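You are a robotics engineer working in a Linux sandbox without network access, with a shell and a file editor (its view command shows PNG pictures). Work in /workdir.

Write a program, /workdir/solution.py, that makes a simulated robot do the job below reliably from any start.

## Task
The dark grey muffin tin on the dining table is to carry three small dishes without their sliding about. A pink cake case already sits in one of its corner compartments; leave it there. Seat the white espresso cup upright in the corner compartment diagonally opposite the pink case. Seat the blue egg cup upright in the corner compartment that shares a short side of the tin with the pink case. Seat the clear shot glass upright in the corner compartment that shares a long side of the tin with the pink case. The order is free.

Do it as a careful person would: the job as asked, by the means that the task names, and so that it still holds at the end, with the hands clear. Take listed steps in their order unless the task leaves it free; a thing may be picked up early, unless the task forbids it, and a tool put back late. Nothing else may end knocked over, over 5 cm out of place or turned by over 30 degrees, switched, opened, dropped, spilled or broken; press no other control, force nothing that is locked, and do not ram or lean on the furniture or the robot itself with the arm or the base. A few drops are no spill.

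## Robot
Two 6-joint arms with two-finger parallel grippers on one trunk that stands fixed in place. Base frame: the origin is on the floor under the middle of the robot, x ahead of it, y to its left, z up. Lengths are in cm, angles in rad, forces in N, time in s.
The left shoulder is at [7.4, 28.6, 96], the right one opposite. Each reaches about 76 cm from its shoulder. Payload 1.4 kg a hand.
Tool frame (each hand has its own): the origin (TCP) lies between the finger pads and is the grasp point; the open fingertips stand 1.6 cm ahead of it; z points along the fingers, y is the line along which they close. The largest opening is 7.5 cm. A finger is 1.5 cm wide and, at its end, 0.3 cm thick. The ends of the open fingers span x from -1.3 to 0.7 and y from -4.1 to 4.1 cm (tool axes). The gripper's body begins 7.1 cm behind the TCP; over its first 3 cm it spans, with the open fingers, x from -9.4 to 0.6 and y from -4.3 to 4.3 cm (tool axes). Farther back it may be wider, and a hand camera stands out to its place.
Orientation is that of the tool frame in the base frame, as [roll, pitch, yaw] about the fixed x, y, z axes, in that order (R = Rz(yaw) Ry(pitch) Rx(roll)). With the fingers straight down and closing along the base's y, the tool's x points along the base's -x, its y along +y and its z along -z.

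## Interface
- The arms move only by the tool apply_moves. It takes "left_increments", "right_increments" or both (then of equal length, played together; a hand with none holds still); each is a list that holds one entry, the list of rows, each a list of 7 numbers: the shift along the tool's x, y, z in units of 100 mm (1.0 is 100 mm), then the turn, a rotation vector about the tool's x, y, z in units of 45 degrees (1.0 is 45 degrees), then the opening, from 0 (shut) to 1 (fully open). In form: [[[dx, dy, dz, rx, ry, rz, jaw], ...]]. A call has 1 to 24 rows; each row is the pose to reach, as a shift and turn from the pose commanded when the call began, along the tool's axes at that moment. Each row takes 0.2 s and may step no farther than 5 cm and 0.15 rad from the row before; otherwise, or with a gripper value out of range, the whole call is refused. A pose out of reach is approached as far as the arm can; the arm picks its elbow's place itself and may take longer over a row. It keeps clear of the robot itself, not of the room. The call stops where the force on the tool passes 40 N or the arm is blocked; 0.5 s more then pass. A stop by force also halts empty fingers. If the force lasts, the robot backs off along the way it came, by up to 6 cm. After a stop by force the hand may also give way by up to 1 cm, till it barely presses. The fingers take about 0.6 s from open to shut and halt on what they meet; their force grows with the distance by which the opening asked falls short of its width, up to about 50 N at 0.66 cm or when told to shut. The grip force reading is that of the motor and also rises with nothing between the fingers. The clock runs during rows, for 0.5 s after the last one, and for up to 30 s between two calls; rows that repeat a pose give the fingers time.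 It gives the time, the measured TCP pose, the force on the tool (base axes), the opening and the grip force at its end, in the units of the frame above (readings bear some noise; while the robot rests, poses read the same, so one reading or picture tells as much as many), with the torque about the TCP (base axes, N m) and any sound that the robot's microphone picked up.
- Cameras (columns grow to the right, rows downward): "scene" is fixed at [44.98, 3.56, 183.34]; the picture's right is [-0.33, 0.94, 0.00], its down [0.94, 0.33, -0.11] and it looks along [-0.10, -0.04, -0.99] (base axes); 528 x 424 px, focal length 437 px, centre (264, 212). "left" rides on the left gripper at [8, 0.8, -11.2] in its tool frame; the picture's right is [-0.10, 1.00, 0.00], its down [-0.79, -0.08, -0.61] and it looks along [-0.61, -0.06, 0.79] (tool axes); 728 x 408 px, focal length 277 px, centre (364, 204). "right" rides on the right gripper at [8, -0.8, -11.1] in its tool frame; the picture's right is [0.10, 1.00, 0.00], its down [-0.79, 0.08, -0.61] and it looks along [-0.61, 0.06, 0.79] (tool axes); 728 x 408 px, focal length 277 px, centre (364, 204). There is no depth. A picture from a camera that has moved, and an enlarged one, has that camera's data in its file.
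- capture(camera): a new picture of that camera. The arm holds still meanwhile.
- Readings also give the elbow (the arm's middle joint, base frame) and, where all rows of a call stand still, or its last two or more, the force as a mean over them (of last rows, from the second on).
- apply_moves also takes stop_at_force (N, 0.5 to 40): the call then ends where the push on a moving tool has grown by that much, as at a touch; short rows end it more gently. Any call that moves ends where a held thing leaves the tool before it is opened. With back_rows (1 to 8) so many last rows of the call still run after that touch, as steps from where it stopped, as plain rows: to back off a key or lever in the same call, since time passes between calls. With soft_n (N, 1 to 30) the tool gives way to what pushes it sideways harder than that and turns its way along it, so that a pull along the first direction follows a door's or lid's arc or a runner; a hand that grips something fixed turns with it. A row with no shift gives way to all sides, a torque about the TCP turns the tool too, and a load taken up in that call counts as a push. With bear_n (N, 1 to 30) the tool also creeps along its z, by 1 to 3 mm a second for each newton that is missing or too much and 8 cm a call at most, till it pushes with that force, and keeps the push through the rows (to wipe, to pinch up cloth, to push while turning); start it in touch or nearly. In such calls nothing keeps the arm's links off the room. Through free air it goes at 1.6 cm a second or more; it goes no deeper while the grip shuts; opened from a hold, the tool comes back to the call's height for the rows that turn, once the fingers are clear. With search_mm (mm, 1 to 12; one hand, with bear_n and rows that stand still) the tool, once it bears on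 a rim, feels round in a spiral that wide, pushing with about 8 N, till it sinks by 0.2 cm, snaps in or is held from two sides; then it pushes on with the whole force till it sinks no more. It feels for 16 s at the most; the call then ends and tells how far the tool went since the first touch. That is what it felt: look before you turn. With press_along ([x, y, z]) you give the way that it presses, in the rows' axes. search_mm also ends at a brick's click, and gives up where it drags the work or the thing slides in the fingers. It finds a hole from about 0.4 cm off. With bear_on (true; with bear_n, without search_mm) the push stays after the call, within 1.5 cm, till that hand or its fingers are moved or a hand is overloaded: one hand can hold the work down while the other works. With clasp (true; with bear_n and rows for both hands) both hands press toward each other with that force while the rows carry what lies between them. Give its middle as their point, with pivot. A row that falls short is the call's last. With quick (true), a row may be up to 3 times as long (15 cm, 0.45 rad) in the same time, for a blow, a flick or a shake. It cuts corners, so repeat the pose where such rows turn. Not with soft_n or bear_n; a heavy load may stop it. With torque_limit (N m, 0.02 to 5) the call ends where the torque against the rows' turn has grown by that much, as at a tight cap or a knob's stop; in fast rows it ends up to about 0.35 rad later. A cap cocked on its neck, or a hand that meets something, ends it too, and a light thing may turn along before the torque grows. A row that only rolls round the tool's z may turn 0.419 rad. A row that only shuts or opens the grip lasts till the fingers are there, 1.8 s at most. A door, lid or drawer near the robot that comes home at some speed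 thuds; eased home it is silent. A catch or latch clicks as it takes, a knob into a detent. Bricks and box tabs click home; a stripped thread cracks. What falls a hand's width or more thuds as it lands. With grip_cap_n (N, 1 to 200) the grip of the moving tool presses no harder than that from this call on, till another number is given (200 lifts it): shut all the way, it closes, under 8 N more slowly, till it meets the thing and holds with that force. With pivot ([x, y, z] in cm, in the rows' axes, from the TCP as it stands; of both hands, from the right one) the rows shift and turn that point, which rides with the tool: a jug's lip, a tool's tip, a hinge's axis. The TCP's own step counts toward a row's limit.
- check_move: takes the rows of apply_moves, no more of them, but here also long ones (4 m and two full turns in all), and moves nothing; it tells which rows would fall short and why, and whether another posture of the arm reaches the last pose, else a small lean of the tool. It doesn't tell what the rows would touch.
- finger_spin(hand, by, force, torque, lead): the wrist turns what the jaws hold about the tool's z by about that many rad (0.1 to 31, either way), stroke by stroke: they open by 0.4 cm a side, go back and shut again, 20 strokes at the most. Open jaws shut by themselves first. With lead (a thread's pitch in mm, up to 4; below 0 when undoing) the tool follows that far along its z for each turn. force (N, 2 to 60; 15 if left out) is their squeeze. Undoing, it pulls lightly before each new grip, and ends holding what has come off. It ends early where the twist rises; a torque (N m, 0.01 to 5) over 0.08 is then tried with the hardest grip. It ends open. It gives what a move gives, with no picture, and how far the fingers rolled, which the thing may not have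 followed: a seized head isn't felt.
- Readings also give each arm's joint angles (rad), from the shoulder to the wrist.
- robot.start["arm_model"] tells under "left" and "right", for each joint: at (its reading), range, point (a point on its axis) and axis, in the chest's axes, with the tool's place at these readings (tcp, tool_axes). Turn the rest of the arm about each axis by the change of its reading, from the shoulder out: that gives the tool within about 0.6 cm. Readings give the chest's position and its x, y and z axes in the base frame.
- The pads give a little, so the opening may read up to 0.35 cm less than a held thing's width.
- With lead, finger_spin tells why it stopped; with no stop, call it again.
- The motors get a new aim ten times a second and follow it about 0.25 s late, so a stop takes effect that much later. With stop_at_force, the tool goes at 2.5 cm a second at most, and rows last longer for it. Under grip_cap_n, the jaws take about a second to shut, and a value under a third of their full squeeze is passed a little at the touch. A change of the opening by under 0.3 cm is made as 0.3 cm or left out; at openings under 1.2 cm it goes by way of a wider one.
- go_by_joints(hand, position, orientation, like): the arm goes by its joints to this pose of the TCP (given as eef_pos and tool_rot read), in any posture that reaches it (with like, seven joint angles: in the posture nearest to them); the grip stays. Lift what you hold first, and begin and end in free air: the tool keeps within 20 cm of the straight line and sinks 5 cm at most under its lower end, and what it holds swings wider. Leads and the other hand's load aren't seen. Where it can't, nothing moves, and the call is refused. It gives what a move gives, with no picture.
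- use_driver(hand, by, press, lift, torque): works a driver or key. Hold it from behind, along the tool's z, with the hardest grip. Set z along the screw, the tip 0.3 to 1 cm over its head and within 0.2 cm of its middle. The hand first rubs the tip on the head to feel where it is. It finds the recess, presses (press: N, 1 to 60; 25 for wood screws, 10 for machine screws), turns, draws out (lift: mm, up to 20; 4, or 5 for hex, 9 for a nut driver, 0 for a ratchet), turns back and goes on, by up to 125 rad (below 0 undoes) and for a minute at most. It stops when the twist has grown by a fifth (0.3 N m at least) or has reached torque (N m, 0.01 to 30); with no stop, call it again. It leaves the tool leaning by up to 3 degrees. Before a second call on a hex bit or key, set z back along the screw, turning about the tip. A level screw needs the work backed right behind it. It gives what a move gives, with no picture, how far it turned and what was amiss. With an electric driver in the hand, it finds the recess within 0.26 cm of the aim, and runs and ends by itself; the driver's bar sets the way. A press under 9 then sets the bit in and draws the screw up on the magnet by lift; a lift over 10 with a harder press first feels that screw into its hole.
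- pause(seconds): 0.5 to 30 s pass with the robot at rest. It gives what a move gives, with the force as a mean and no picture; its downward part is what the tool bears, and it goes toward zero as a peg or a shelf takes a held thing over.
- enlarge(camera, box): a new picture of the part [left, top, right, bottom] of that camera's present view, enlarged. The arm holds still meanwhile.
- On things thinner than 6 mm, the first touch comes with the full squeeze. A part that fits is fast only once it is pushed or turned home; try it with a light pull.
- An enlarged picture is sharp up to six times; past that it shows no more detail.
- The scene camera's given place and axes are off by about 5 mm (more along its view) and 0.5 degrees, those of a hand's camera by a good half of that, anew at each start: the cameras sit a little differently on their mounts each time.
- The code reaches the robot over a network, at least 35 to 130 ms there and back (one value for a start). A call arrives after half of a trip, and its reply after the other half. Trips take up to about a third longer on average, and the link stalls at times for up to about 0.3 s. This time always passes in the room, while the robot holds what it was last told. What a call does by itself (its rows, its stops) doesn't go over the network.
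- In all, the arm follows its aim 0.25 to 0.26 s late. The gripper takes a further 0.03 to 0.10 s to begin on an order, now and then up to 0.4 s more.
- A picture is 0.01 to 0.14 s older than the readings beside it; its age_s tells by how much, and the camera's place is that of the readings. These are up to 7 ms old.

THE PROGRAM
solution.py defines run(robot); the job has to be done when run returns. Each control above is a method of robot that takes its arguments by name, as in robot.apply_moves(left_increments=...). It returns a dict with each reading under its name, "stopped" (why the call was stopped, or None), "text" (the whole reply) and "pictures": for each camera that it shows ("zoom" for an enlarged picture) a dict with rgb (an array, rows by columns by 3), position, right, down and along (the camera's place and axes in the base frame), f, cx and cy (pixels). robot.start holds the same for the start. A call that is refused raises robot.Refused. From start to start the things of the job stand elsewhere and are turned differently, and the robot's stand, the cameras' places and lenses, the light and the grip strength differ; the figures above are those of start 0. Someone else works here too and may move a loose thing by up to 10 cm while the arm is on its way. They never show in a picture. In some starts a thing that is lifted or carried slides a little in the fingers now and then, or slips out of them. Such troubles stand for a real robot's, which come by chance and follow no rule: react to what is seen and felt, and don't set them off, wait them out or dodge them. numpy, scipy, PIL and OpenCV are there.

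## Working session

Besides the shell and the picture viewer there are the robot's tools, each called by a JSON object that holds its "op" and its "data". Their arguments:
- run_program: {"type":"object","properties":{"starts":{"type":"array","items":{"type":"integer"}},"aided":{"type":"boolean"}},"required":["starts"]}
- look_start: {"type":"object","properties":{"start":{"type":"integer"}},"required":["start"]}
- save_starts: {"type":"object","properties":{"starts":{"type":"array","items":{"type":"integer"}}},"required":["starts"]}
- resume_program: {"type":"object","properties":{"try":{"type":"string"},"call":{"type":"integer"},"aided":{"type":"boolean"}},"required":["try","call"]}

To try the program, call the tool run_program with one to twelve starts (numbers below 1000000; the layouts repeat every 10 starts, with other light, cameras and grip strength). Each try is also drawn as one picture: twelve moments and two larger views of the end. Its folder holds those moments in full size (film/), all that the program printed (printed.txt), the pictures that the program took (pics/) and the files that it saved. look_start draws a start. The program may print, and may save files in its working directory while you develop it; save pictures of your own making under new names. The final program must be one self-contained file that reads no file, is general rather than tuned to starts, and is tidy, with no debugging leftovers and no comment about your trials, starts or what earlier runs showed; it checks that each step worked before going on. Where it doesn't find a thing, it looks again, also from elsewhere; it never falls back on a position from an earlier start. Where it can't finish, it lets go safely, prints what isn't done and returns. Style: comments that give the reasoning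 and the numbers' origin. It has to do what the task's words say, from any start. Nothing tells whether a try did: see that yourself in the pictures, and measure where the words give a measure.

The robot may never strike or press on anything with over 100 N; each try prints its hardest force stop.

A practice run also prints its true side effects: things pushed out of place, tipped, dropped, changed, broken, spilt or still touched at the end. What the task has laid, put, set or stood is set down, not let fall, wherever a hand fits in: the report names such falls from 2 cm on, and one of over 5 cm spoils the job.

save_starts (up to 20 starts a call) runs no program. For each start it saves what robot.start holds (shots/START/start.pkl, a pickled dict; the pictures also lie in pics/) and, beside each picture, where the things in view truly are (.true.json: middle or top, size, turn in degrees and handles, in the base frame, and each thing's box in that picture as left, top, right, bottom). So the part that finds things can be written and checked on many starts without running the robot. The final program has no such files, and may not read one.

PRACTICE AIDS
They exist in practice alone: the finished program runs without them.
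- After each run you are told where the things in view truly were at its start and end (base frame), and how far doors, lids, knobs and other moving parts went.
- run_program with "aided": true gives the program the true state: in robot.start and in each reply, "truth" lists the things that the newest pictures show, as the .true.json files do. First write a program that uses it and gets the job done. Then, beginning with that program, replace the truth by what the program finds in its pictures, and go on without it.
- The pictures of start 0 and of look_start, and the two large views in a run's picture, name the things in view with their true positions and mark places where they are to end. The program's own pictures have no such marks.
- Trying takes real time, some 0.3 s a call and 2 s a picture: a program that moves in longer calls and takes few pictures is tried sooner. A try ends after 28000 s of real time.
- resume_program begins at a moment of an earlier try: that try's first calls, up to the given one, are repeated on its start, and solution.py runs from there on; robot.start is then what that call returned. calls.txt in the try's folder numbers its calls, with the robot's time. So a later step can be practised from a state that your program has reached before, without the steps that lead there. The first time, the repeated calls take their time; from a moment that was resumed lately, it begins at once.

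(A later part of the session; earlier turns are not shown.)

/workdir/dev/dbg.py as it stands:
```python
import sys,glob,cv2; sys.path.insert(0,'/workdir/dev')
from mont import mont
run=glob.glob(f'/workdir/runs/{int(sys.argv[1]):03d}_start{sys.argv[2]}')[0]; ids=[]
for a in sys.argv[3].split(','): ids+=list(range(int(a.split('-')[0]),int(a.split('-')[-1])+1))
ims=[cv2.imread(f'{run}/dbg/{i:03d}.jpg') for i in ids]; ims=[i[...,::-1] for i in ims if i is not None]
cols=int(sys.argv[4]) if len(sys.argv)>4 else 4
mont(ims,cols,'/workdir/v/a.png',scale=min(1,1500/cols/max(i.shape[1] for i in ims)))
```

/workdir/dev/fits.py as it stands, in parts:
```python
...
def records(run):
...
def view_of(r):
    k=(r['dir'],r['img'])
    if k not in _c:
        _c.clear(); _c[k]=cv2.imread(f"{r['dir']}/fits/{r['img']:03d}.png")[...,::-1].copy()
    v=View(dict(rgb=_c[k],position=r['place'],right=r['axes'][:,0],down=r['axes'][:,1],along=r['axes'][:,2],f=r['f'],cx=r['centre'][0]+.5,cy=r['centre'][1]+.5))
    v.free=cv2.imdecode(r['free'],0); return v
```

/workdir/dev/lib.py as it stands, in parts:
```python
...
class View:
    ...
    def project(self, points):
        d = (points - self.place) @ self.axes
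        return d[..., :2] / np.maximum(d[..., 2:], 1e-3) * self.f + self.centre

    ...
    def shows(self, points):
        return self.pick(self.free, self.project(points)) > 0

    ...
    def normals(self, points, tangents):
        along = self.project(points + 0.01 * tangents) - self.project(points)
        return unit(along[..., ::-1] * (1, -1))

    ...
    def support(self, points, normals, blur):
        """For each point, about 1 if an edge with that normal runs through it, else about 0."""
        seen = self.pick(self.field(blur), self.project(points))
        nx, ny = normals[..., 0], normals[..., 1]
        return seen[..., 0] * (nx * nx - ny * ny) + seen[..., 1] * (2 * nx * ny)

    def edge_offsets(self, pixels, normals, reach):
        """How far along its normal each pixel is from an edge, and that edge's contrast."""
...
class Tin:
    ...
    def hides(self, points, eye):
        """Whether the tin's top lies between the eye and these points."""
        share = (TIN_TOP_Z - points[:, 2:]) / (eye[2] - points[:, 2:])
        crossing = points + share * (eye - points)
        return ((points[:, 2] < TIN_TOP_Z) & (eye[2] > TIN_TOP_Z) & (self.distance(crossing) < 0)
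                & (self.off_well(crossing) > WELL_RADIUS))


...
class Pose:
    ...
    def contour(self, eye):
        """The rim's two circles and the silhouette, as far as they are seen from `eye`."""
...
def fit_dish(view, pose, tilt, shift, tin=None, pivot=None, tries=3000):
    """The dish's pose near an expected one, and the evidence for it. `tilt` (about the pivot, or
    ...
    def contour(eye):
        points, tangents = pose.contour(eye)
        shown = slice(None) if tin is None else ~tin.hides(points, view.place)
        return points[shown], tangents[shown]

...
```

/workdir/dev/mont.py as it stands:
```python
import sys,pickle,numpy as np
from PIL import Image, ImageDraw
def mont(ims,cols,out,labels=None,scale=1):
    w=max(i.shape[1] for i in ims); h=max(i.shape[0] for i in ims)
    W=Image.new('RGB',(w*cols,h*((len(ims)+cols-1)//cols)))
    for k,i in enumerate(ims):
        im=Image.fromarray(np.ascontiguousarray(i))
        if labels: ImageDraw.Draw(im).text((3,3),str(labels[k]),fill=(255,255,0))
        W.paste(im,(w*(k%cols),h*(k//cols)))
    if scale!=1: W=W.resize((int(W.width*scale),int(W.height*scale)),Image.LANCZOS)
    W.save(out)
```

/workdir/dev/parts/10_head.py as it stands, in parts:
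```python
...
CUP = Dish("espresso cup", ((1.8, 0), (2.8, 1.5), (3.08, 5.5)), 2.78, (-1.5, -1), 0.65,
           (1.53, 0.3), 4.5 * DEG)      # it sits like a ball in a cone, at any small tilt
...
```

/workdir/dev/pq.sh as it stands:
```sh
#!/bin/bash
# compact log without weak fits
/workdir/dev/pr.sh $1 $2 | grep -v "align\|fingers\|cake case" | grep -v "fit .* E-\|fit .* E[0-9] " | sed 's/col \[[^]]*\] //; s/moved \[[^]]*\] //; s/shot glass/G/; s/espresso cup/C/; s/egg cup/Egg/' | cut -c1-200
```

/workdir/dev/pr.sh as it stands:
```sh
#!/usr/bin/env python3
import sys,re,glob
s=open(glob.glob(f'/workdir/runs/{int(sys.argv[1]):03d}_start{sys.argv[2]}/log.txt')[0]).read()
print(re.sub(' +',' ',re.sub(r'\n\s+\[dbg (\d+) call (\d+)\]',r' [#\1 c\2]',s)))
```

```bash
cd /workdir; dev/pq.sh 20 2 | head -150
```

```text
 TRUTH C [49.5, -27.2, 78.8] tilt 0 c0
 TRUTH Egg [54.2, 25.1, 78.4] tilt 0 c0
 TRUTH G [38.2, -30.4, 78.8] tilt 0 c0
 TRUTH muffin tin [49.0, -5.0, 77.7] tilt 0 c0
 move left [23.4 50.7 98. ] miss [ 0.03 -0.06 -0.07] gap 7.5 elbow 1.89
 move right [ 23.4 -50.7 98. ] miss [-0.01 -0.12 0.02] gap 7.5 elbow 1.88
SURVEY tin [48.66 -5.05 79.35] [0.001 1. 0. ]
 new [([20.0, -62.0], 0.0), ([20.0, -58.0], 0.0), ([20.0, -54.0], 0.0), ([20.0, -49.0], 0.0), ([20.0, -45.0], 0.0), ([20.0, -41.0], 0.0), ([20.0, -37.0], 0.0), ([20.0, -33.0], 0.0), ([20.0, -28.0], 0.
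 fit Egg E82 0.80 n126 at [53.85 25.02 78.79] tilt 0 hd -117 [#0 c4]
 new [([20.0, -62.0], 0.0), ([20.0, -58.0], 0.0), ([20.0, -54.0], 0.0), ([20.0, -49.0], 0.0), ([20.0, -45.0], 0.0), ([20.0, -41.0], 0.0), ([20.0, -37.0], 0.0), ([20.0, -33.0], 0.0), ([20.0, -28.0], 0.
 fit C E78 0.60 n175 at [ 49.09 -27.19 79.23] tilt 0 hd 163 [#1 c5]
 new [([20.0, -62.0], 0.0), ([20.0, -58.0], 0.0), ([20.0, -54.0], 0.0), ([20.0, -49.0], 0.0), ([20.0, -45.0], 0.0), ([20.0, -41.0], 0.0), ([20.0, -37.0], 0.0), ([20.0, -33.0], 0.0), ([20.0, -28.0], 0.
 fit G E41 0.54 n105 at [ 37.89 -30.63 78.36] tilt 3 hd 108 [#2 c6]
 HINTS Egg [([54.0, 25.1, 78.4], 0, 82)]
 HINTS C [([49.2, -27.3, 78.8], 0, 78)]
 HINTS G [([37.8, -30.4, 78.8], 0, 41)] [#3 c6]
ADVANCE C
 move right [43.1 -8.3 93.1] miss [ 0.02 -0.04 0.08] gap 7.5 elbow 1.14
 move right [ 47.3 -27.5 89.6] miss [-0.02 0.01 -0.19] gap 7.5 elbow 1.43
 fit C E41 0.40 n163 at [ 49.16 -27.29 78.82] tilt 0 hd 3 [#6 c11]
 PLAN stage 0 cost 0.6 goal [ 57. -17.1 79.9] tilt 0 right grip [-0.4 0. -0.6] pitch 25 z [ 0.42 -0. -0.91] y [0. 1. 0.] gap 7.7
 TRUTH C [44.4, -28.9, 78.8] tilt 0 c12
 move right [ 46.5 -27.3 86.2] miss [ 0.07 0.05 -0.1 ] gap 7.5 elbow 1.92
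 move right [ 46.5 -27.3 86.2] miss [-0.21 -0.06 -0.25] gap 7.5 elbow 1.92
TROUBLE the C is not where it was
 move right [ 43.8 -27.3 91.5] miss [ 0.07 0.05 -0.04] gap 7.5 elbow 1.90
 move right [ 23.4 -50.7 98. ] miss [0.14 0. 0.22] gap 7.5 elbow 1.89
SURVEY tin [48.66 -5.05 79.35] [0.001 1. 0. ]
 fit Egg E84 0.81 n126 at [53.85 25.01 78.81] tilt 0 hd -127 [#9 c20]
 fit G E35 0.50 n99 at [ 37.86 -30.57 78.45] tilt 4 hd 103 [#11 c22]
 new [([43.0, -29.0], 26.7), ([45.0, -32.0], 19.1), ([44.0, -25.0], 15.6), ([47.0, -28.0], 11.1), ([40.0, -26.0], 9.5), ([40.0, -32.0], 9.5), ([49.0, -31.0], 5.5), ([48.0, -24.0], 2.3), ([42.0, -36.0]
 fit C E77 0.58 n179 at [ 43.97 -28.88 79.34] tilt 0 hd 148 [#12 c23]
 fit C E78 0.58 n180 at [ 43.97 -28.88 79.35] tilt 0 hd 147 [#13 c23]
 fit C E28 0.50 n78 at [ 44.24 -29.59 78.93] tilt 179 hd -45 [#14 c23]
 fit C E77 0.58 n179 at [ 43.97 -28.89 79.33] tilt 0 hd 149 [#15 c23]
 fit C E11 0.29 n80 at [ 44.18 -29.1 78.46] tilt 87 hd -48 [#16 c23]
 HINTS Egg [([54.0, 25.1, 78.4], 0, 84)]
 HINTS C [([44.1, -29.1, 78.8], 0, 78), ([48.8, -25.9, 78.8], 0, -21)]
 HINTS G [([37.8, -30.3, 78.8], 0, 35)] [#17 c23]
ADVANCE C
 move right [ 42.2 -29.1 89.6] miss [ 0.06 -0.04 -0.05] gap 7.5 elbow 1.73
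 fit C E28 0.33 n157 at [ 44.06 -28.89 78.78] tilt 0 hd 15 [#19 c26]
 fit C E28 0.33 n157 at [ 44.06 -28.89 78.78] tilt 0 hd 15 [#20 c26]
 fit C E15 0.37 n69 at [ 44.63 -28.54 79.55] tilt 172 hd -79 [#21 c26]
 fit C E28 0.33 n157 at [ 44.06 -28.89 78.78] tilt 0 hd 15 [#22 c26]
 PLAN stage 0 cost 0.6 goal [ 57. -17.1 79.9] tilt 0 right grip [-0.4 0. -0.6] pitch 25 z [ 0.42 -0. -0.91] y [0. 1. 0.] gap 7.7
 move right [ 41.4 -28.9 86.2] miss [-0.1 -0.03 -0.1 ] gap 7.5 elbow 2.16
 move right [ 41.4 -28.9 86.2] miss [-0.22 0.07 -0.14] gap 7.5 elbow 2.16
 fit C E12 0.25 n118 at [ 44.54 -28.8 78.3 ] tilt 1 hd -27 [#24 c31]
 fit C E12 0.25 n118 at [ 44.54 -28.8 78.3 ] tilt 1 hd -26 [#25 c31]
 fit C E10 0.31 n59 at [ 43.19 -29.11 79.8 ] tilt 86 hd 13
TROUBLE the C is not where it was
 move right [ 38.7 -28.8 91.5] miss [-0.05 0.06 -0.06] gap 7.5 elbow 2.11
 move right [ 23.4 -50.7 98. ] miss [ 0.08 -0.03 -0.03] gap 7.5 elbow 1.90
SURVEY tin [48.66 -5.05 79.35] [0. 1. 0.]
 fit Egg E84 0.81 n126 at [53.85 25.01 78.82] tilt 0 hd -127 [#26 c35]
 fit C E79 0.58 n181 at [ 43.99 -28.91 79.25] tilt 0 hd 164 [#27 c36]
 fit G E42 0.54 n106 at [ 37.91 -30.65 78.32] tilt 3 hd 106 [#28 c37]
 HINTS Egg [([54.0, 25.1, 78.4], 0, 84)]
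 HINTS C [([44.1, -29.1, 78.8], 0, 79)]
 HINTS G [([37.8, -30.4, 78.8], 0, 42)] [#29 c37]
ADVANCE G
 move right [ 35.9 -30.4 89.6] miss [ 0.03 -0.02 -0.17] gap 7.5 elbow 2.02
 fit G E42 0.63 n87 at [ 37.95 -30.4 78.7 ] tilt 0 hd 4 [#31 c40]
 PLAN stage 0 cost 0.1 goal [ 40.4 -17.1 79.2] tilt 0 right grip [ 0. 0. -0.7] pitch 0 z [ 0. 0. -1.] y [-0.26 0.97 0. ] gap 6.1
 move right [ 38. -30.4 86.8] miss [-0.03 0.03 0.1 ] gap 7.5 elbow 1.81
 move right [ 38. -30.4 86.8] miss [ 0.05 -0.08 -0.11] gap 6.0 elbow 1.82
 fit G E35 0.57 n84 at [ 37.85 -30.47 79.03] tilt 0 hd -51 [#33 c45]
 grip error [-0.17 0.06 -5.62]
 move right [ 37.9 -30.5 84.1] miss [-0.07 -0.02 -0.1 ] gap 6.0 elbow 1.88
 fit G E38 0.59 n86 at [ 37.87 -30.44 78.95] tilt 0 hd -42 [#35 c48]
 grip error [ 0.07 0.06 -2.96]
 move right [ 37.9 -30.4 81. ] miss [ 0.08 -0.09 -0. ] gap 6.0 elbow 1.92
 fit G E38 0.60 n86 at [ 37.95 -30.43 78.8 ] tilt 1 hd -38 [#37 c51]
 grip error [ 0.02 -0.02 -0.17]
 TRUTH G [38.2, -30.5, 78.8] tilt 0 c52
 gap 4.42
 PLAN stage 0 cost 0.0 goal [ 40.4 -17.1 79.2] tilt 0 right grip [-0. 0. -0.5] pitch -0 z [-0. -0. -1.] y [-0.26 0.97 0. ] gap 6.1
 TRUTH G [38.0, -30.5, 85.4] tilt 0 c53
 move right [ 38. -30.5 87.8] miss [-0.1 0.06 -0.14] gap 4.42 elbow 1.80
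 fit G E29 0.77 n46 at [-0.01 -0.01 2.31] tilt 179 hd -31 [#39 c55]
 fit G E30 0.80 n47 at [-0.07 -0. 2.46] tilt 179 hd -38 [#40 c55]
 held [ 0.04 -0.04 -0.44] [ 0.02 -0.01 -1. ]
 PLAN stage 0 cost 0.0 goal [ 40.4 -17.1 79.2] tilt 0 right grip [ 0. -0. -0.4] pitch -1 z [-0.01 -0.02 -1. ] y [-0.26 0.97 -0.01] gap 6.1
 TRUTH G [40.5, -16.9, 85.7] tilt 1 c56
 move right [ 40.4 -17. 87.9] miss [-0.06 0.18 0.07] gap 4.42 elbow 1.49
 fit G E30 0.58 n70 at [ 0.03 -0. 2.11] tilt 180 hd -96 [#42 c58]
 fit G E17 0.37 n77 at [-2.42 0.04 4.19] tilt 163 hd 1 [#43 c58]
 held [ 0.03 -0.01 -0.64] [-0. -0. -1.]
 TRUTH G [40.5, -16.9, 82.7] tilt 1 c59
 move right [ 40.5 -17. 84.9] miss [-0.06 -0.06 0. ] gap 4.42 elbow 1.57
 fit G E37 0.62 n79 at [0.03 0. 2.1 ] tilt 180 hd -162 [#45 c61]
 fit G E33 0.60 n74 at [-0.16 0.01 2.33] tilt 177 hd -178 [#46 c61]
 held [ 0.02 0. -0.65] [-0. -0. -1.]
 TRUTH G [40.7, -16.9, 80.0] tilt 1 c62
 move right [ 40.5 -17. 82.3] miss [ 0.06 0.02 -0.08] gap 4.42 elbow 1.60
 fit G E37 0.66 n72 at [-0.11 -0.01 2.26] tilt 178 hd -175 [#48 c64]
 fit G E41 0.69 n75 at [-0.16 0. 2.32] tilt 177 hd -178 [#49 c64]
 held [-0.22 -0.02 -0.49] [-0.04 -0. -1. ]
 PLAN stage 0 cost 0.0 goal [ 40.4 -17.1 79.2] tilt 0 right grip [-0.2 -0. -0.5] pitch 2 z [ 0.04 0.01 -1. ] y [-0.26 0.97 -0. ] gap 6.1
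 TRUTH G [40.6, -16.9, 81.2] tilt 2 c65
 move right [ 40.5 -16.9 83.6] miss [ 0.01 -0.07 -0.05] gap 4.42 elbow 1.57
 TRUTH G [40.4, -17.1, 81.0] tilt 2 c66
 move right [ 40.2 -17.1 83.4] miss [-0.04 -0.07 -0.15] gap 4.42 elbow 1.68
 fit G E33 0.60 n74 at [-0.11 0.01 2.27] tilt 178 hd -177 [#51 c68]
 fit G E16 0.38 n70 at [-1.79 0.08 3.22] tilt 161 hd -4 [#52 c68]
 held [-0.23 0. -0.48] [-0.04 -0. -1. ]
 TRUTH G [40.5, -16.9, 82.8] tilt 2 c69
 move right [ 40.2 -17.1 85.1] miss [0.1 0.05 0.05] gap 4.42 elbow 1.64
 fit G E31 0.58 n73 at [-0.13 0.01 2.31] tilt 177 hd -179 [#54 c71]
 fit G E32 0.58 n73 at [-0.13 0.01 2.31] tilt 177 hd -179 [#55 c71]
 held [-0.26 0.01 -0.44] [-0.05 -0. -1. ]
 TRUTH G [40.4, -17.1, 80.3] tilt 2 c72
 move right [ 40.1 -17.1 82.5] miss [-0.09 -0.01 -0.08] gap 4.42 elbow 1.70
 fit G E35 0.63 n73 at [-0.16 -0.04 2.34] tilt 178 hd 168 [#57 c74]
 fit G E42 0.69 n78 at [0.04 0. 2.08] tilt 180 hd -104 [#58 c74]
 held [ 0.04 -0.01 -0.67] [-0. -0. -1.]
 TRUTH G [40.5, -17.0, 79.2] tilt 1 c75
 move right [ 40.2 -17.1 81.1] miss [-0.04 0.04 0.34] gap 4.42 elbow 1.71
 fit G E36 0.62 n77 at [-0.04 0.02 2.23] tilt 176 hd 179 [#60 c77]
 fit G E37 0.63 n77 at [-0.08 0.01 2.27] tilt 176 hd 179 [#61 c77]
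 held [-0.21 0.02 -0.51] [-0.06 0. -1. ]
 down [-0.13 0.05 0. ]
 TRUTH G [40.5, -17.0, 79.2] tilt 0 c79
 move right [ 39.9 -17.1 87.5] miss [-0.12 -0.1 -0.08] gap 6.02 elbow 1.62
 fit G E42 0.58 n99 at [ 40.34 -16.93 79.02] tilt 2 hd 35 [#63 c83]
 move right [ 23.4 -50.7 98. ] miss [ 0.02 -0.02 0.2 ] gap 7.5 elbow 1.90
SURVEY tin [48.65 -5.05 79.35] [0. 1. 0.]
 fit Egg E83 0.81 n126 at [53.84 25.01 78.81] tilt 0 hd -127 [#64 c86]
 fit C E76 0.57 n181 at [ 43.99 -28.9 79.26] tilt 0 hd 158 [#65 c87]
 HINTS Egg [([54.0, 25.1, 78.4], 0, 83)]
 HINTS C [([44.1, -29.1, 78.8], 0, 76)] [#66 c87]
ADVANCE Egg
 move left [41.9 0.5 92.5] miss [ 0.2 -0.05 0.01] gap 7.5 elbow 1.24
 move left [51.1 25.4 89. ] miss [-0.07 0.16 0.21] gap 7.5 elbow 1.21
 fit Egg E71 0.72 n124 at [53.86 25.1 78.3 ] tilt 0 hd 1 [#69 c93]
 PLAN stage 0 cost 1.6 goal [57. 6.9 78.8] tilt 0 left grip [-0.6 0. -0.5] pitch 35 z [ 0.57 -0. -0.82] y [0. 1. 0.] gap 6.0
 move left [50.3 25.1 85. ] miss [-0.15 0.04 -0.11] gap 7.5 elbow 1.89
 move left [50.3 25.1 85. ] miss [-0.19 -0.03 -0.12] gap 6.0 elbow 1.89
 fit Egg E49 0.61 n108 at [53.86 25.06 78.3 ] tilt 1 hd -12 [#71 c98]
 grip error [ 0.06 0.1 -6.25]
 move left [52. 25.1 82.4] miss [ 0. -0.03 0.05] gap 6.0 elbow 1.82
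 fit Egg E57 0.68 n108 at [53.83 25.14 78.39] tilt 0 hd -21 [#73 c101]
 grip error [-0.08 -0.16 -3.02]
 move left [53.7 25.1 80. ] miss [ 0.05 -0. 0. ] gap 6.0 elbow 1.76
 fit Egg E51 0.64 n105 at [53.84 25.12 78.43] tilt 0 hd -13 [#75 c104]
 grip error [-0.06 0.03 0.07]
 gap 4.36
 PLAN stage 0 cost 1.1 goal [57. 6.9 78.8] tilt 0 left grip [-0.5 0. -0.6] pitch 35 z [ 0.5 -0.29 -0.82] y [0.5 0.87 0. ] gap 5.8
 TRUTH Egg [53.7, 25.2, 82.5] tilt 1 c106
```

```bash
cd /workdir; dev/pq.sh 20 40 | grep -v " new \|HINTS" | sed -n 5,200p | grep -v "fit G\|fit Egg"; python3 dev/dbg.py 20 2 6,19,24,12 2
```

```text
 move left [23.4 50.7 98. ] miss [-0.07 0.01 -0.08] gap 7.51 elbow 1.89
SURVEY tin [48.25 -5.54 79.35] [0.002 1. 0. ]
 fit C E101 0.72 n177 at [ 47.62 -28.72 79.38] tilt 1 hd 55 [#1 c4]
ADVANCE C
 move right [42.7 -8.8 93.1] miss [0.2 0.17 0.1 ] gap 7.51 elbow 1.18
 move right [ 45.7 -29. 89.6] miss [-0.03 0.01 -0.21] gap 7.51 elbow 1.43
 fit C E81 0.64 n166 at [ 47.71 -28.91 78.69] tilt 1 hd 16 [#6 c10]
 PLAN stage 0 cost 0.9 goal [ 56.5 -17.6 79.9] tilt 0 right grip [-0.4 0. -0.6] pitch 25 z [ 0.42 -0. -0.91] y [0. 1. 0.] gap 7.7
 move right [ 45.1 -28.9 86.2] miss [-0.05 -0.03 -0.14] gap 7.51 elbow 1.88
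 move right [ 45.1 -28.9 86.2] miss [-0.06 0.07 0.02] gap 7.51 elbow 1.88
 fit C E60 0.58 n140 at [ 47.67 -28.76 78.72] tilt 0 hd -1 [#8 c15]
 grip error [ 0.11 -0.2 -6.2 ]
 move right [ 46.3 -28.8 83.5] miss [ 0.09 -0.05 0.05] gap 7.51 elbow 1.86
 fit C E48 0.51 n136 at [ 47.63 -28.77 78.78] tilt 0 hd -8 [#10 c18]
 grip error [-0.09 -0.09 -2.94]
 move right [ 47.5 -28.8 80.8] miss [-0.05 0.13 0. ] gap 7.51 elbow 1.84
 fit C E59 0.61 n128 at [ 47.61 -28.78 78.81] tilt 0 hd -6 [#12 c21]
 grip error [0.02 0.14 0.02]
 TRUTH C [48.4, -28.2, 78.8] tilt 0 c22
 gap 5.78
 PLAN stage 0 cost 0.6 goal [ 56.5 -17.6 79.9] tilt 0 right grip [-0.4 0. -0.6] pitch 25 z [ 0.41 0.11 -0.91] y [-0.26 0.97 0. ] gap 7.7
 TRUTH C [47.9, -28.2, 83.0] tilt 1 c23
 move right [ 47.8 -28.7 85.6] miss [-0.34 -0.03 -0.5 ] gap 5.78 elbow 1.75
 fit C E38 0.53 n100 at [1.02 0.01 1.75] tilt 154 hd -179 [#14 c25]
 fit C E38 0.53 n100 at [1.02 0.01 1.75] tilt 154 hd -179 [#15 c25]
 held [-0.18 -0. -0.72] [-0.44 -0. -0.9 ]
 PLAN stage 0 cost 0.6 goal [ 56.5 -17.6 79.9] tilt 0 right grip [-0.2 -0. -0.7] pitch 26 z [ 0.42 0.11 -0.9 ] y [-0.27 0.96 -0. ] gap 7.7
 TRUTH C [56.9, -17.2, 83.2] tilt 2 c26
 move right [ 56.7 -17.5 85.6] miss [-0.4 0.01 -0.33] gap 5.76 elbow 1.08
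 fit C E49 0.71 n87 at [0.9 0. 1.68] tilt 157 hd -180 [#17 c28]
 fit C E49 0.71 n87 at [0.9 0. 1.68] tilt 157 hd -180 [#18 c28]
 held [-0.18 -0. -0.85] [-0.39 -0. -0.92]
 TRUTH C [56.8, -17.1, 82.4] tilt 2 c29
 move right [ 56.5 -17.6 84.8] miss [-0.37 -0.05 -0.39] gap 5.76 elbow 1.12
 TRUTH C [57.4, -16.9, 83.1] tilt 3 c30
 move right [ 56.5 -17.6 84.8] miss [0.25 0.1 0.37] gap 5.76 elbow 1.09
 TRUTH C [57.1, -17.1, 82.5] tilt 3 c31
 move right [ 56.5 -17.6 84.8] miss [-0.1 -0.01 -0.26] gap 5.76 elbow 1.11
 fit C E49 0.77 n78 at [0.9 0. 1.68] tilt 157 hd -180 [#20 c33]
 fit C E49 0.77 n78 at [0.9 0. 1.68] tilt 157 hd -180 [#21 c33]
 held [-0.18 -0. -0.85] [-0.39 -0. -0.92]
 TRUTH C [57.0, -17.0, 80.8] tilt 3 c34
 move right [ 56.5 -17.6 82.8] miss [-0.16 0.05 -0.13] gap 5.76 elbow 1.15
 fit C E51 0.78 n80 at [0.91 0. 1.67] tilt 157 hd -180 [#23 c36]
 held [-0.17 -0. -0.86] [-0.39 -0. -0.92]
 TRUTH C [57.3, -16.9, 79.9] tilt 3 c37
 move right [ 56.5 -17.5 81.6] miss [ 0.11 -0. 0.2 ] gap 5.76 elbow 1.15
 fit C E26 0.51 n73 at [0.58 0.03 2.04] tilt 158 hd -179 [#26 c39]
 held [-0.44 0.02 -0.52] [-0.37 -0. -0.93]
 down [ 0.57 0.21 -0.12]
 TRUTH C [57.3, -16.9, 80.0] tilt 3 c40
 TRUTH C [57.3, -17.0, 79.9] tilt 4 c41
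 move right [ 54.1 -18.1 87.4] miss [0.03 0.04 0.06] gap 7.45 elbow 1.23
 fit C E62 0.63 n129 at [ 56.48 -17.56 79.87] tilt 4 hd -146 [#29 c45]
 move right [ 54.1 -18.1 93.3] miss [-0.1 -0.02 -0.3 ] gap 7.45 elbow 1.03
 move right [ 23.3 -50.7 98. ] miss [ 0.13 -0.13 0.37] gap 7.45 elbow 1.87
SURVEY tin [48.24 -5.54 79.35] [0.002 1. 0. ]
ADVANCE G
 move right [ 34.1 -27.7 89.6] miss [0.33 0.03 0.17] gap 7.45 elbow 1.97
 PLAN stage 0 cost 0.0 goal [ 39.9 -17.5 79.2] tilt 0 right grip [ 0. 0. -0.7] pitch 0 z [ 0. 0. -1.] y [0. 1. 0.] gap 6.1
 move right [ 36.1 -27.6 86.8] miss [0. 0.01 0.04] gap 7.45 elbow 1.76
 move right [ 36.1 -27.6 86.8] miss [0.32 0.05 0.05] gap 5.96 elbow 1.76
 grip error [-0.34 0.09 -5.9 ]
 move right [ 36.1 -27.6 83.9] miss [ 0.35 -0.05 0.06] gap 5.96 elbow 1.82
 grip error [-0.33 0.02 -3.07]
 move right [ 36.2 -27.6 80.9] miss [0.06 0.03 0.06] gap 5.96 elbow 1.87
 grip error [-0.09 -0. -0.05]
 gap 4.41
 PLAN stage 0 cost 0.0 goal [ 39.9 -17.5 79.2] tilt 0 right grip [ 0.1 0. -0.6] pitch 0 z [ 0.01 0. -1. ] y [-0.26 0.97 0. ] gap 6.1
 TRUTH G [36.6, -27.0, 83.2] tilt 1 c66
 move right [ 36.2 -27.5 85.7] miss [-0.24 -0.04 -0.22] gap 4.41 elbow 1.79
 held [ 0.03 0.01 -0.64] [-0.01 -0. -1. ]
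 PLAN stage 0 cost 0.0 goal [ 39.9 -17.5 79.2] tilt 0 right grip [ 0. 0. -0.6] pitch 1 z [ 0.01 -0. -1. ] y [-0.26 0.97 -0. ] gap 6.1
 TRUTH G [40.4, -17.3, 83.3] tilt 0 c69
 move right [ 40. -17.5 85.7] miss [-0.2 -0.09 -0.13] gap 4.41 elbow 1.47
 held [ 0.1 -0. -0.72] [-0.01 -0. -1. ]
 TRUTH G [40.6, -17.1, 82.6] tilt 1 c72
 move right [ 40. -17.5 84.8] miss [-0.04 0.01 -0.04] gap 4.41 elbow 1.47
 TRUTH G [40.6, -17.1, 82.5] tilt 1 c73
 held [-0.17 0.01 -0.55] [-0.05 -0. -1. ]
 TRUTH G [40.6, -17.0, 80.2] tilt 0 c75
 move right [ 40. -17.5 82.5] miss [-0.03 0.09 -0.03] gap 4.41 elbow 1.51
 held [-0.18 0.01 -0.54] [-0.05 -0. -1. ]
 TRUTH G [40.7, -16.9, 79.2] tilt 0 c78
 move right [ 40. -17.5 81.2] miss [0.04 0.09 0.16] gap 4.41 elbow 1.54
 held [-0.24 0.01 -0.41] [-0.06 -0. -1. ]
 down [ 0.1 0.09 -0.16]
 move right [ 39.9 -17.5 87.4] miss [-0.23 -0.12 -0.14] gap 6.1 elbow 1.43
 move right [ 23.3 -50.7 98. ] miss [-0.16 0.06 0.05] gap 7.51 elbow 1.89
SURVEY tin [48.24 -5.54 79.35] [0.001 1. 0. ]
 fit C E111 0.81 n168 at [ 56.51 -17.38 80.62] tilt 4 hd -155 [#58 c89]
ADVANCE Egg
 move left [41.5 0.1 92.5] miss [ 0.12 -0.08 0.06] gap 7.51 elbow 1.24
 move left [48.5 30.9 89.2] miss [-0.1 -0.07 -0.04] gap 7.51 elbow 1.19
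 PLAN stage 0 cost 1.6 goal [56.6 6.5 78.8] tilt 0 left grip [-0.6 0. -0.5] pitch 35 z [ 0.57 -0. -0.82] y [0. 1. 0.] gap 6.0
 move left [46.8 30.9 85. ] miss [-0.15 -0.01 -0.15] gap 7.51 elbow 2.03
 move left [46.8 30.9 85. ] miss [-0.06 0.02 -0.03] gap 5.99 elbow 2.02
 grip error [ 0.14 0.17 -6.16]
 move left [48.7 30.7 82.4] miss [-0.08 -0.07 -0.03] gap 5.99 elbow 1.97
 grip error [ 0.12 -0.02 -3.01]
 move left [50.5 30.6 80. ] miss [0.08 0.07 0.07] gap 5.99 elbow 1.90
 grip error [-0.05 0.03 0.03]
 gap 4.39
 PLAN stage 0 cost 1.1 goal [56.6 6.5 78.8] tilt 0 left grip [-0.5 0. -0.6] pitch 35 z [ 0.5 -0.29 -0.82] y [0.5 0.87 0. ] gap 5.8
 TRUTH Egg [50.7, 31.4, 82.6] tilt 1 c109
 move left [50.9 30.7 84.9] miss [-0.36 -0.06 -0.55] gap 4.39 elbow 1.83
 held [-0.27 0. -0.5 ] [-0.6 0. -0.8]
 PLAN stage 0 cost 1.0 goal [56.6 6.5 78.8] tilt 0 left grip [-0.3 0. -0.5] pitch 37 z [ 0.52 -0.3 -0.8 ] y [0.5 0.86 0. ] gap 5.9
 TRUTH Egg [56.7, 7.3, 83.0] tilt 0 c112
 move left [56.6 6.4 85.1] miss [-0.28 0.08 -0.19] gap 4.39 elbow 1.20
 held [-0.26 -0. -0.52] [-0.6 0. -0.8]
 TRUTH Egg [57.2, 7.0, 82.5] tilt 1 c115
 move left [56.6 6.4 84.3] miss [ 0.11 -0.11 0.03] gap 4.39 elbow 1.19
 held [-0.23 0. -0.58] [-0.59 0. -0.81]
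 TRUTH Egg [56.9, 7.1, 79.7] tilt 1 c118
 move left [56.7 6.4 81.7] miss [-0.29 0.09 -0.2 ] gap 4.39 elbow 1.25
 TRUTH Egg [57.0, 7.1, 79.5] tilt 1 c119
 move left [56.7 6.4 81.7] miss [-0.13 0.03 -0.33] gap 4.39 elbow 1.24
 TRUTH Egg [56.9, 7.1, 79.7] tilt 0 c120
 move left [56.7 6.4 81.7] miss [-0.07 0.18 -0.11] gap 4.39 elbow 1.23
 held [-0.28 -0.02 -0.52] [-0.59 0. -0.81]
 TRUTH Egg [57.1, 7.0, 79.1] tilt 2 c123
 move left [56.6 6.5 80.4] miss [ 0.07 -0.03 0.37] gap 4.39 elbow 1.27
 held [-0.24 -0. -0.59] [-0.59 0. -0.81]
 down [ 0.01 -0.07 0.16]
 TRUTH Egg [57.2, 7.0, 79.0] tilt 2 c126
 TRUTH C [57.2, -17.1, 79.9] tilt 10 c127
 TRUTH Egg [57.2, 6.9, 78.9] tilt 0 c127
 TRUTH G [40.6, -17.0, 79.2] tilt 0 c127
 TRUTH muffin tin [48.9, -5.0, 77.7] tilt 0 c127
 TRUTH C [57.2, -17.2, 79.9] tilt 10 c128
 TRUTH muffin tin [48.9, -5.1, 77.7] tilt 0 c128
 move left [53.5 8.1 85.6] miss [ 0.28 -0.18 0.12] gap 5.9 elbow 1.46
 move left [23.4 50.7 98. ] miss [0.17 0.19 0.12] gap 7.51 elbow 1.82
SURVEY tin [48.16 -5.6 79.35] [0.001 1. 0. ]
 fit C E102 0.80 n157 at [ 56.4 -17.57 80.58] tilt 9 hd -126 [#87 c135] [#88 c135]
```

View /workdir/v/a.png

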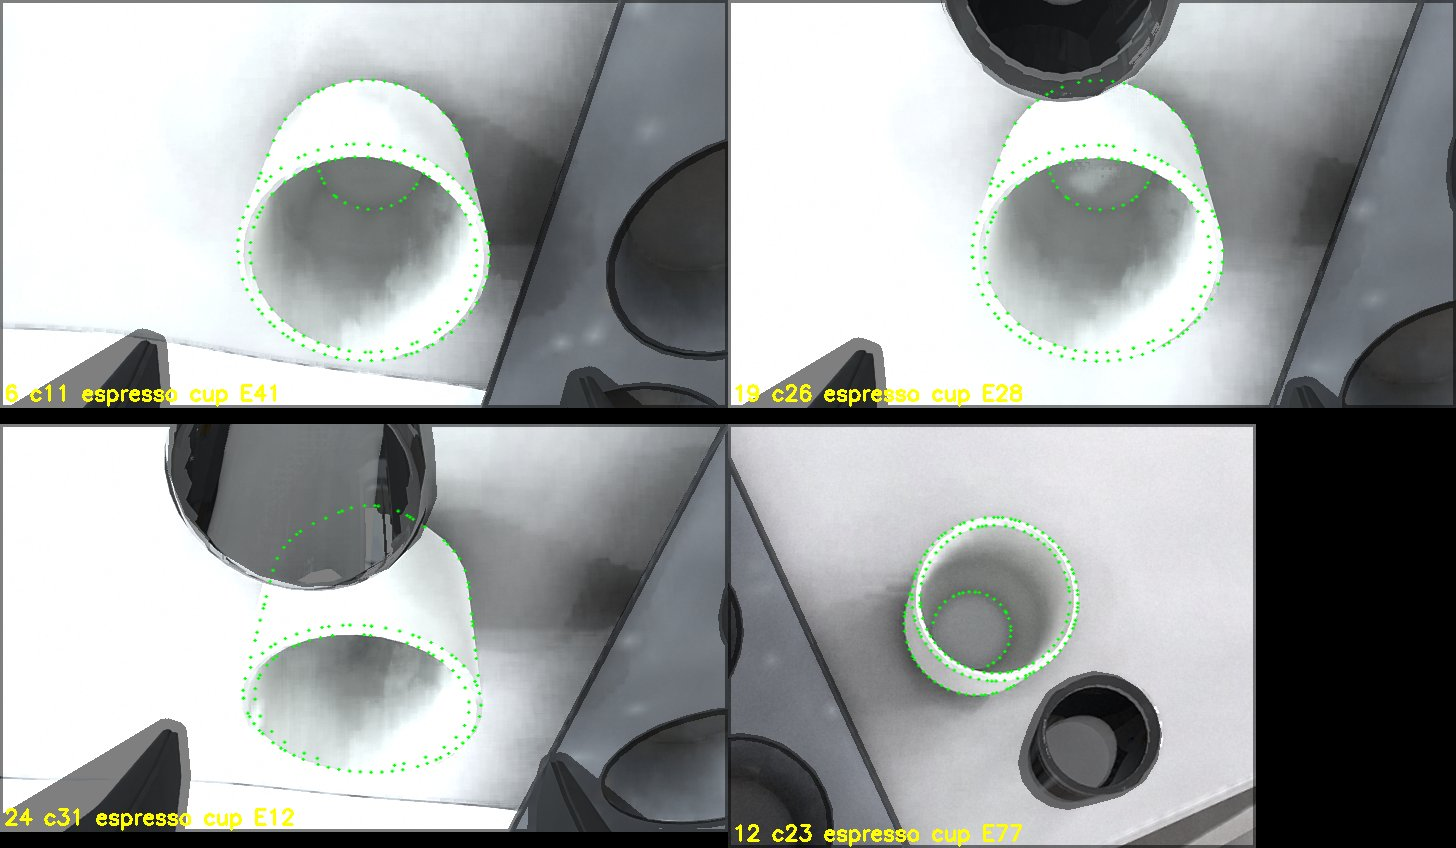

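```bash
cd /workdir/dev; cat fits.py t11.py
```

```text
import sys,json,glob,pickle,os; sys.path.insert(0,'/workdir/dev')
import lib
from lib import *
lib.log=lambda *a:None; lib.show=lambda *a:None; lib.dump_fit=lambda *a:None
np.set_printoptions(precision=2,suppress=True,linewidth=200)
DD={d.name:d for d in (CUP,GLASS,EGG_CUP)}
def records(run):
    for d in sorted(glob.glob(f'/workdir/runs/{run}')):
        with open(d+'/fits/fits.pkl','rb') as f:
            while True:
                try: r=pickle.load(f)
                except EOFError: break
                r['dir']=d
                r['pose']=Pose(DD[r['pose'][0]],*r['pose'][1:]); r['found']=Pose(DD[r['found'][0]],*r['found'][1:])
                r['tin']=r['tin'] and Tin(*r['tin'])
                r['kind']='held' if r['tin'] is None else 'over' if r['place'][2]>150 else 'hand'
                t=r['truth'].get(r['found'].dish.name); r['label']='true'
                if r['tin'] is not None:
                    off=r['tin'].centre-r['truth']['muffin tin']['centre']; 
                    e=norm((r['found'].middle-off-t['centre'])[:2]); dt=abs(r['found'].tilt/DEG-t['tilt'])
                    r['label']='true' if e<1 and dt<12 else 'near' if e<4 else 'false'
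                    r['where']=('tin' if r['tin'].distance(r['found'].middle)<0 else 'table')+('' if t['tilt']<15 or r['label']=='false' else '-lying')
                else: r['where']='lying' if t['tilt']>15 else ''
                yield r
_c={}
def view_of(r):
    k=(r['dir'],r['img'])
    if k not in _c:
        _c.clear(); _c[k]=cv2.imread(f"{r['dir']}/fits/{r['img']:03d}.png")[...,::-1].copy()
    v=View(dict(rgb=_c[k],position=r['place'],right=r['axes'][:,0],down=r['axes'][:,1],along=r['axes'][:,2],f=r['f'],cx=r['centre'][0]+.5,cy=r['centre'][1]+.5))
    v.free=cv2.imdecode(r['free'],0); return v
from fits import *
from collections import defaultdict
T=defaultdict(list); best={}
for r in records(sys.argv[1]):
    if r['evidence']<0: continue
    v=view_of(r); p,t=r['found'].contour(v.place)
    m=v.shows(p)
    if r['tin'] is not None: m&=~r['tin'].hides(p,v.place)
    p,t=p[m],t[m]
    if len(p)<12: continue
    n=v.normals(p,t); s=v.support(p,n,1.3); off,c=v.edge_offsets(v.project(p),n,2)
    sc=[(s*c*c/(c*c+h*h)).mean() for h in (0.03,0.05)]
    row=(len(p),*sc,*[(x-ch)*len(p) for x,ch in zip(sc,(.2,.15))])
    k=(r['dir'],r['img'],r['found'].dish.name)
    if k not in best or row[3]>best[k][1][3]: best[k]=((r['kind'],r['found'].dish.name,r['where'],r['label']),row,r)
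for k,row,r in best.values(): T[k].append(row)
for k in sorted(T):
    a=np.array(T[k]); q=np.percentile(a,(0,10,50,100),axis=0)
    print(f'{" ".join(k):40s} n{len(a):4d} cnt',q[:,0].round(),'s3',q[:,1],'s5',q[:,2],'E3',q[:,3].round(),'E5',q[:,4].round())
for k,row,r in best.values():
    if (k[3]=='true')!=(row[4]>18): print(k,r['dir'][-11:],r['img'],r['call'],np.array(row),r['callers'][:3])
```

```bash
cd /workdir/dev; cat > t12.py <<'EOF'
from fits import *
from collections import defaultdict
T=defaultdict(list); best={}
H=(0.01,0.02,0.03,0.05)
for run in sys.argv[1:]:
  for r in records(run):
    if r['evidence']==0: continue
    v=view_of(r); p,t=r['found'].contour(v.place)
    m=v.shows(p)
    if r['tin'] is not None: m&=~r['tin'].hides(p,v.place)
    p,t=p[m],t[m]
    if len(p)<12: continue
    n=v.normals(p,t); s=v.support(p,n,1.3); off,c=v.edge_offsets(v.project(p),n,2)
    sc=[(s*c*c/(c*c+h*h)).mean() for h in H]
    row=(len(p),*[(x-ch)*len(p) for x,ch in zip(sc,(.25,.2,.2,.15))])
    k=(r['dir'],r['img'],r['found'].dish.name,r['label'])
    if k not in best or row[2]>best[k][1][2]: best[k]=((r['kind'],r['found'].dish.name,r['where'],r['label']),row,r)
for k,row,r in best.values(): T[k].append(row)
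for k in sorted(T):
    a=np.array(T[k]); q=np.percentile(a,(0,10,50,100),axis=0)
    print(f'{" ".join(k):36s} n{len(a):4d}',*[f'E{int(h*100)} {q[:,i+1].round()}' for i,h in enumerate(H)])
EOF
python3 t12.py '017_*' '020_*'
```

```text
hand egg cup table true              n  88 E1 [46. 55. 68. 84.] E2 [46. 57. 71. 88.] E3 [42. 54. 66. 85.] E5 [38. 50. 63. 84.]
hand egg cup table-lying near        n   4 E1 [ 0.  2.  7. 11.] E2 [ 1.  2.  7. 10.] E3 [-1. -0.  4.  7.] E5 [-0. -0.  3.  6.]
hand egg cup table-lying true        n  13 E1 [32. 35. 44. 48.] E2 [33. 36. 45. 50.] E3 [30. 33. 41. 47.] E5 [25. 29. 36. 44.]
hand egg cup tin near                n   1 E1 [13. 13. 13. 13.] E2 [15. 15. 15. 15.] E3 [12. 12. 12. 12.] E5 [11. 11. 11. 11.]
hand egg cup tin true                n  19 E1 [36. 46. 51. 65.] E2 [39. 49. 54. 69.] E3 [37. 47. 53. 67.] E5 [37. 45. 51. 66.]
hand espresso cup table false        n   5 E1 [-8. -6. -1.  3.] E2 [-5. -4.  0.  4.] E3 [-6. -5. -1.  3.] E5 [-4. -3.  1.  5.]
hand espresso cup table near         n   3 E1 [-1.  1.  9. 17.] E2 [-1.  1. 11. 18.] E3 [-5. -2.  9. 16.] E5 [-5. -2. 10. 16.]
hand espresso cup table true         n  88 E1 [ 15.  61.  75. 100.] E2 [ 16.  61.  74. 102.] E3 [12. 55. 67. 95.] E5 [12. 48. 61. 89.]
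hand espresso cup table-lying near   n   1 E1 [8. 8. 8. 8.] E2 [8. 8. 8. 8.] E3 [6. 6. 6. 6.] E5 [7. 7. 7. 7.]
hand espresso cup table-lying true   n   5 E1 [54. 60. 83. 90.] E2 [55. 62. 84. 94.] E3 [49. 57. 77. 88.] E5 [45. 55. 71. 85.]
hand espresso cup tin false          n   1 E1 [-3. -3. -3. -3.] E2 [-4. -4. -4. -4.] E3 [-6. -6. -6. -6.] E5 [-5. -5. -5. -5.]
hand espresso cup tin near           n   1 E1 [18. 18. 18. 18.] E2 [17. 17. 17. 17.] E3 [11. 11. 11. 11.] E5 [9. 9. 9. 9.]
hand espresso cup tin true           n  25 E1 [57. 61. 74. 93.] E2 [58. 61. 74. 95.] E3 [54. 56. 68. 88.] E5 [53. 54. 64. 85.]
hand shot glass table false          n   2 E1 [-8. -7. -4. -0.] E2 [-5. -5. -3.  0.] E3 [-6. -5. -4. -3.] E5 [-4. -4. -4. -3.]
hand shot glass table true           n  86 E1 [38. 42. 50. 60.] E2 [38. 43. 52. 61.] E3 [34. 40. 48. 58.] E5 [31. 38. 45. 57.]
hand shot glass tin false            n   9 E1 [-0. -0.  4.  8.] E2 [-3. -2.  0.  5.] E3 [-7. -7. -5. -1.] E5 [-8. -7. -5. -3.]
hand shot glass tin near             n   1 E1 [24. 24. 24. 24.] E2 [26. 26. 26. 26.] E3 [24. 24. 24. 24.] E5 [24. 24. 24. 24.]
hand shot glass tin true             n  19 E1 [33. 38. 46. 52.] E2 [34. 40. 48. 53.] E3 [31. 37. 44. 49.] E5 [29. 35. 42. 47.]
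held egg cup  true                   n  96 E1 [13. 25. 43. 56.] E2 [15. 28. 45. 59.] E3 [14. 27. 43. 56.] E5 [15. 28. 42. 54.]
held egg cup lying true              n   4 E1 [33. 33. 35. 37.] E2 [34. 34. 37. 39.] E3 [31. 32. 35. 37.] E5 [29. 29. 33. 37.]
held espresso cup  true              n 104 E1 [23. 37. 51. 71.] E2 [24. 38. 53. 74.] E3 [20. 34. 50. 70.] E5 [19. 30. 49. 68.]
held espresso cup lying true         n   4 E1 [55. 55. 65. 80.] E2 [57. 58. 67. 81.] E3 [53. 54. 62. 73.] E5 [51. 53. 58. 64.]
held shot glass  true                n 117 E1 [26. 30. 38. 52.] E2 [27. 32. 40. 55.] E3 [24. 29. 38. 54.] E5 [22. 29. 37. 56.]
over egg cup table near              n   2 E1 [ 7. 11. 25. 44.] E2 [ 5.  9. 25. 45.] E3 [-1.  4. 21. 42.] E5 [-0.  4. 20. 41.]
over egg cup table true              n  67 E1 [60. 72. 78. 87.] E2 [63. 75. 82. 91.] E3 [60. 71. 79. 87.] E5 [58. 67. 76. 86.]
over egg cup table-lying near        n   5 E1 [ 9.  9. 11. 15.] E2 [ 8.  8. 10. 13.] E3 [3. 3. 4. 8.] E5 [2. 2. 3. 6.]
over egg cup table-lying true        n   6 E1 [16. 17. 72. 74.] E2 [18. 19. 74. 77.] E3 [16. 17. 70. 72.] E5 [15. 16. 65. 67.]
over egg cup tin true                n   8 E1 [56. 58. 62. 81.] E2 [60. 62. 66. 85.] E3 [59. 60. 65. 83.] E5 [61. 62. 66. 84.]
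over espresso cup table false        n  54 E1 [-45. -27.  -3.  14.] E2 [-36. -24.  -1.  16.] E3 [-37. -27.  -4.  15.] E5 [-27. -22.  -2.  16.]
over espresso cup table near         n   5 E1 [33. 35. 41. 45.] E2 [34. 36. 42. 46.] E3 [30. 33. 38. 43.] E5 [28. 30. 34. 39.]
over espresso cup table true         n  36 E1 [ 99. 103. 114. 125.] E2 [100. 102. 115. 129.] E3 [ 88.  91. 105. 124.] E5 [ 76.  78.  96. 119.]
over espresso cup table-lying near   n  11 E1 [-6. -3. -0.  4.] E2 [-5. -2.  1.  5.] E3 [-11.  -8.  -5.   2.] E5 [-7. -6. -3.  5.]
over espresso cup table-lying true   n   4 E1 [41. 42. 45. 45.] E2 [44. 45. 48. 48.] E3 [43. 44. 47. 47.] E5 [45. 46. 48. 49.]
over espresso cup tin false          n  19 E1 [18. 19. 26. 36.] E2 [16. 17. 25. 32.] E3 [ 8.  9. 14. 20.] E5 [ 4.  5.  6. 11.]
over espresso cup tin true           n  39 E1 [ 47.  84.  99. 113.] E2 [ 46.  86. 103. 119.] E3 [ 38.  81.  99. 115.] E5 [ 37.  80.  97. 114.]
over shot glass table false          n 138 E1 [-20. -12.   1.  18.] E2 [-16. -11.   1.  20.] E3 [-17. -14.  -1.  17.] E5 [-14. -12.   1.  17.]
over shot glass table near           n  13 E1 [-11.   9.  30.  33.] E2 [-9. 12. 31. 35.] E3 [-10.  11.  30.  34.] E5 [-7. 14. 31. 35.]
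over shot glass table true           n  76 E1 [31. 37. 40. 50.] E2 [35. 40. 43. 52.] E3 [33. 37. 41. 49.] E5 [34. 38. 42. 51.]
over shot glass tin false            n  76 E1 [-1.  4. 33. 42.] E2 [-2.  3. 28. 38.] E3 [-3.  2. 19. 31.] E5 [-3.  2. 13. 24.]
over shot glass tin near             n   1 E1 [45. 45. 45. 45.] E2 [46. 46. 46. 46.] E3 [42. 42. 42. 42.] E5 [39. 39. 39. 39.]
over shot glass tin true             n  25 E1 [35. 37. 43. 49.] E2 [35. 39. 44. 52.] E3 [29. 35. 40. 49.] E5 [25. 33. 39. 47.]
```

```bash
cd /workdir/dev; cat > t13.py <<'EOF'
from fits import *
for r in records('020_start2'):
    if r['found'].dish is not CUP or r['kind']!='hand' or r['tries']<3000: continue
    v=view_of(r)
    t=r['truth']['espresso cup']; off=r['tin'].centre-r['truth']['muffin tin']['centre']; off[2]=0
    out=[]
    print(r['img'],r['call'],'sat',np.mean(v.rgb.min(2)>250).round(2), np.percentile(v.rgb.min(2),(50,90,99)), r['evidence'].round(), r['found'].middle-off-t['centre'])
    for mode in range(3):
        v=view_of(r)
        if mode: v.free[cv2.erode(v.rgb.min(2),np.ones((7,7)))>245]=0
        p,e=fit_dish(v,r['pose'],r['tilt'],r['shift'] if mode<2 else (r['shift'],r['shift'],0.2),r['tin'])
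        print('    ',mode,round(e),p.middle-off-t['centre'])
EOF
python3 t13.py
```

```text
3 11 sat 0.34 [217. 255. 255.] 41.0 [ 0.   -0.03  0.02]
     0 41 [ 0.   -0.03  0.02]
     1 45 [ 0.   -0.03  0.02]
     2 45 [ 0.   -0.03  0.02]
4 16 sat 0.19 [189. 255. 255.] -15.0 [ 4.34  2.12 -1.1 ]
     0 -15 [ 4.34  2.12 -1.1 ]
     1 -12 [ 4.75  2.3  -1.2 ]
     2 -16 [ 3.95  2.08 -0.29]
9 26 sat 0.35 [212. 255. 255.] 28.0 [-0.    0.06 -0.02]
     0 28 [-0.    0.06 -0.02]
     1 34 [-0.    0.06 -0.02]
     2 35 [-0.    0.06 -0.02]
10 31 sat 0.38 [217. 255. 255.] 12.0 [ 0.48  0.15 -0.5 ]
     0 12 [ 0.48  0.15 -0.5 ]
     1 18 [ 0.48  0.15 -0.5 ]
     2 21 [ 0.04  0.04 -0.03]
41 137 sat 0.05 [213. 246. 255.] 46.0 [ 0.05  0.05 -0.  ]
     0 46 [ 0.05  0.05 -0.  ]
     1 50 [ 0.05  0.05 -0.  ]
     2 50 [ 0.05  0.05 -0.  ]
42 142 sat 0.21 [211. 254. 255.] 35.0 [ 0.07 -0.01 -0.  ]
     0 35 [ 0.07 -0.01 -0.  ]
     1 38 [ 0.07 -0.01 -0.  ]
     2 38 [ 0.07 -0.01 -0.  ]
43 145 sat 0.11 [190. 253. 255.] 45.0 [ 0.08 -0.01  0.01]
     0 45 [ 0.08 -0.01  0.01]
     1 47 [ 0.08 -0.01  0.01]
     2 47 [ 0.08 -0.01  0.01]
44 148 sat 0.11 [169. 253. 255.] 65.0 [ 0.05 -0.03  0.05]
     0 65 [ 0.05 -0.03  0.05]
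     1 67 [ 0.04 -0.03  0.05]
     2 67 [ 0.05 -0.03  0.05]
51 175 sat 0.28 [121. 255. 255.] 54.0 [-0.   -0.03  0.02]
     0 54 [-0.   -0.03  0.02]
     1 56 [-0.01 -0.03  0.03]
     2 57 [-0.01 -0.03  0.02]
```

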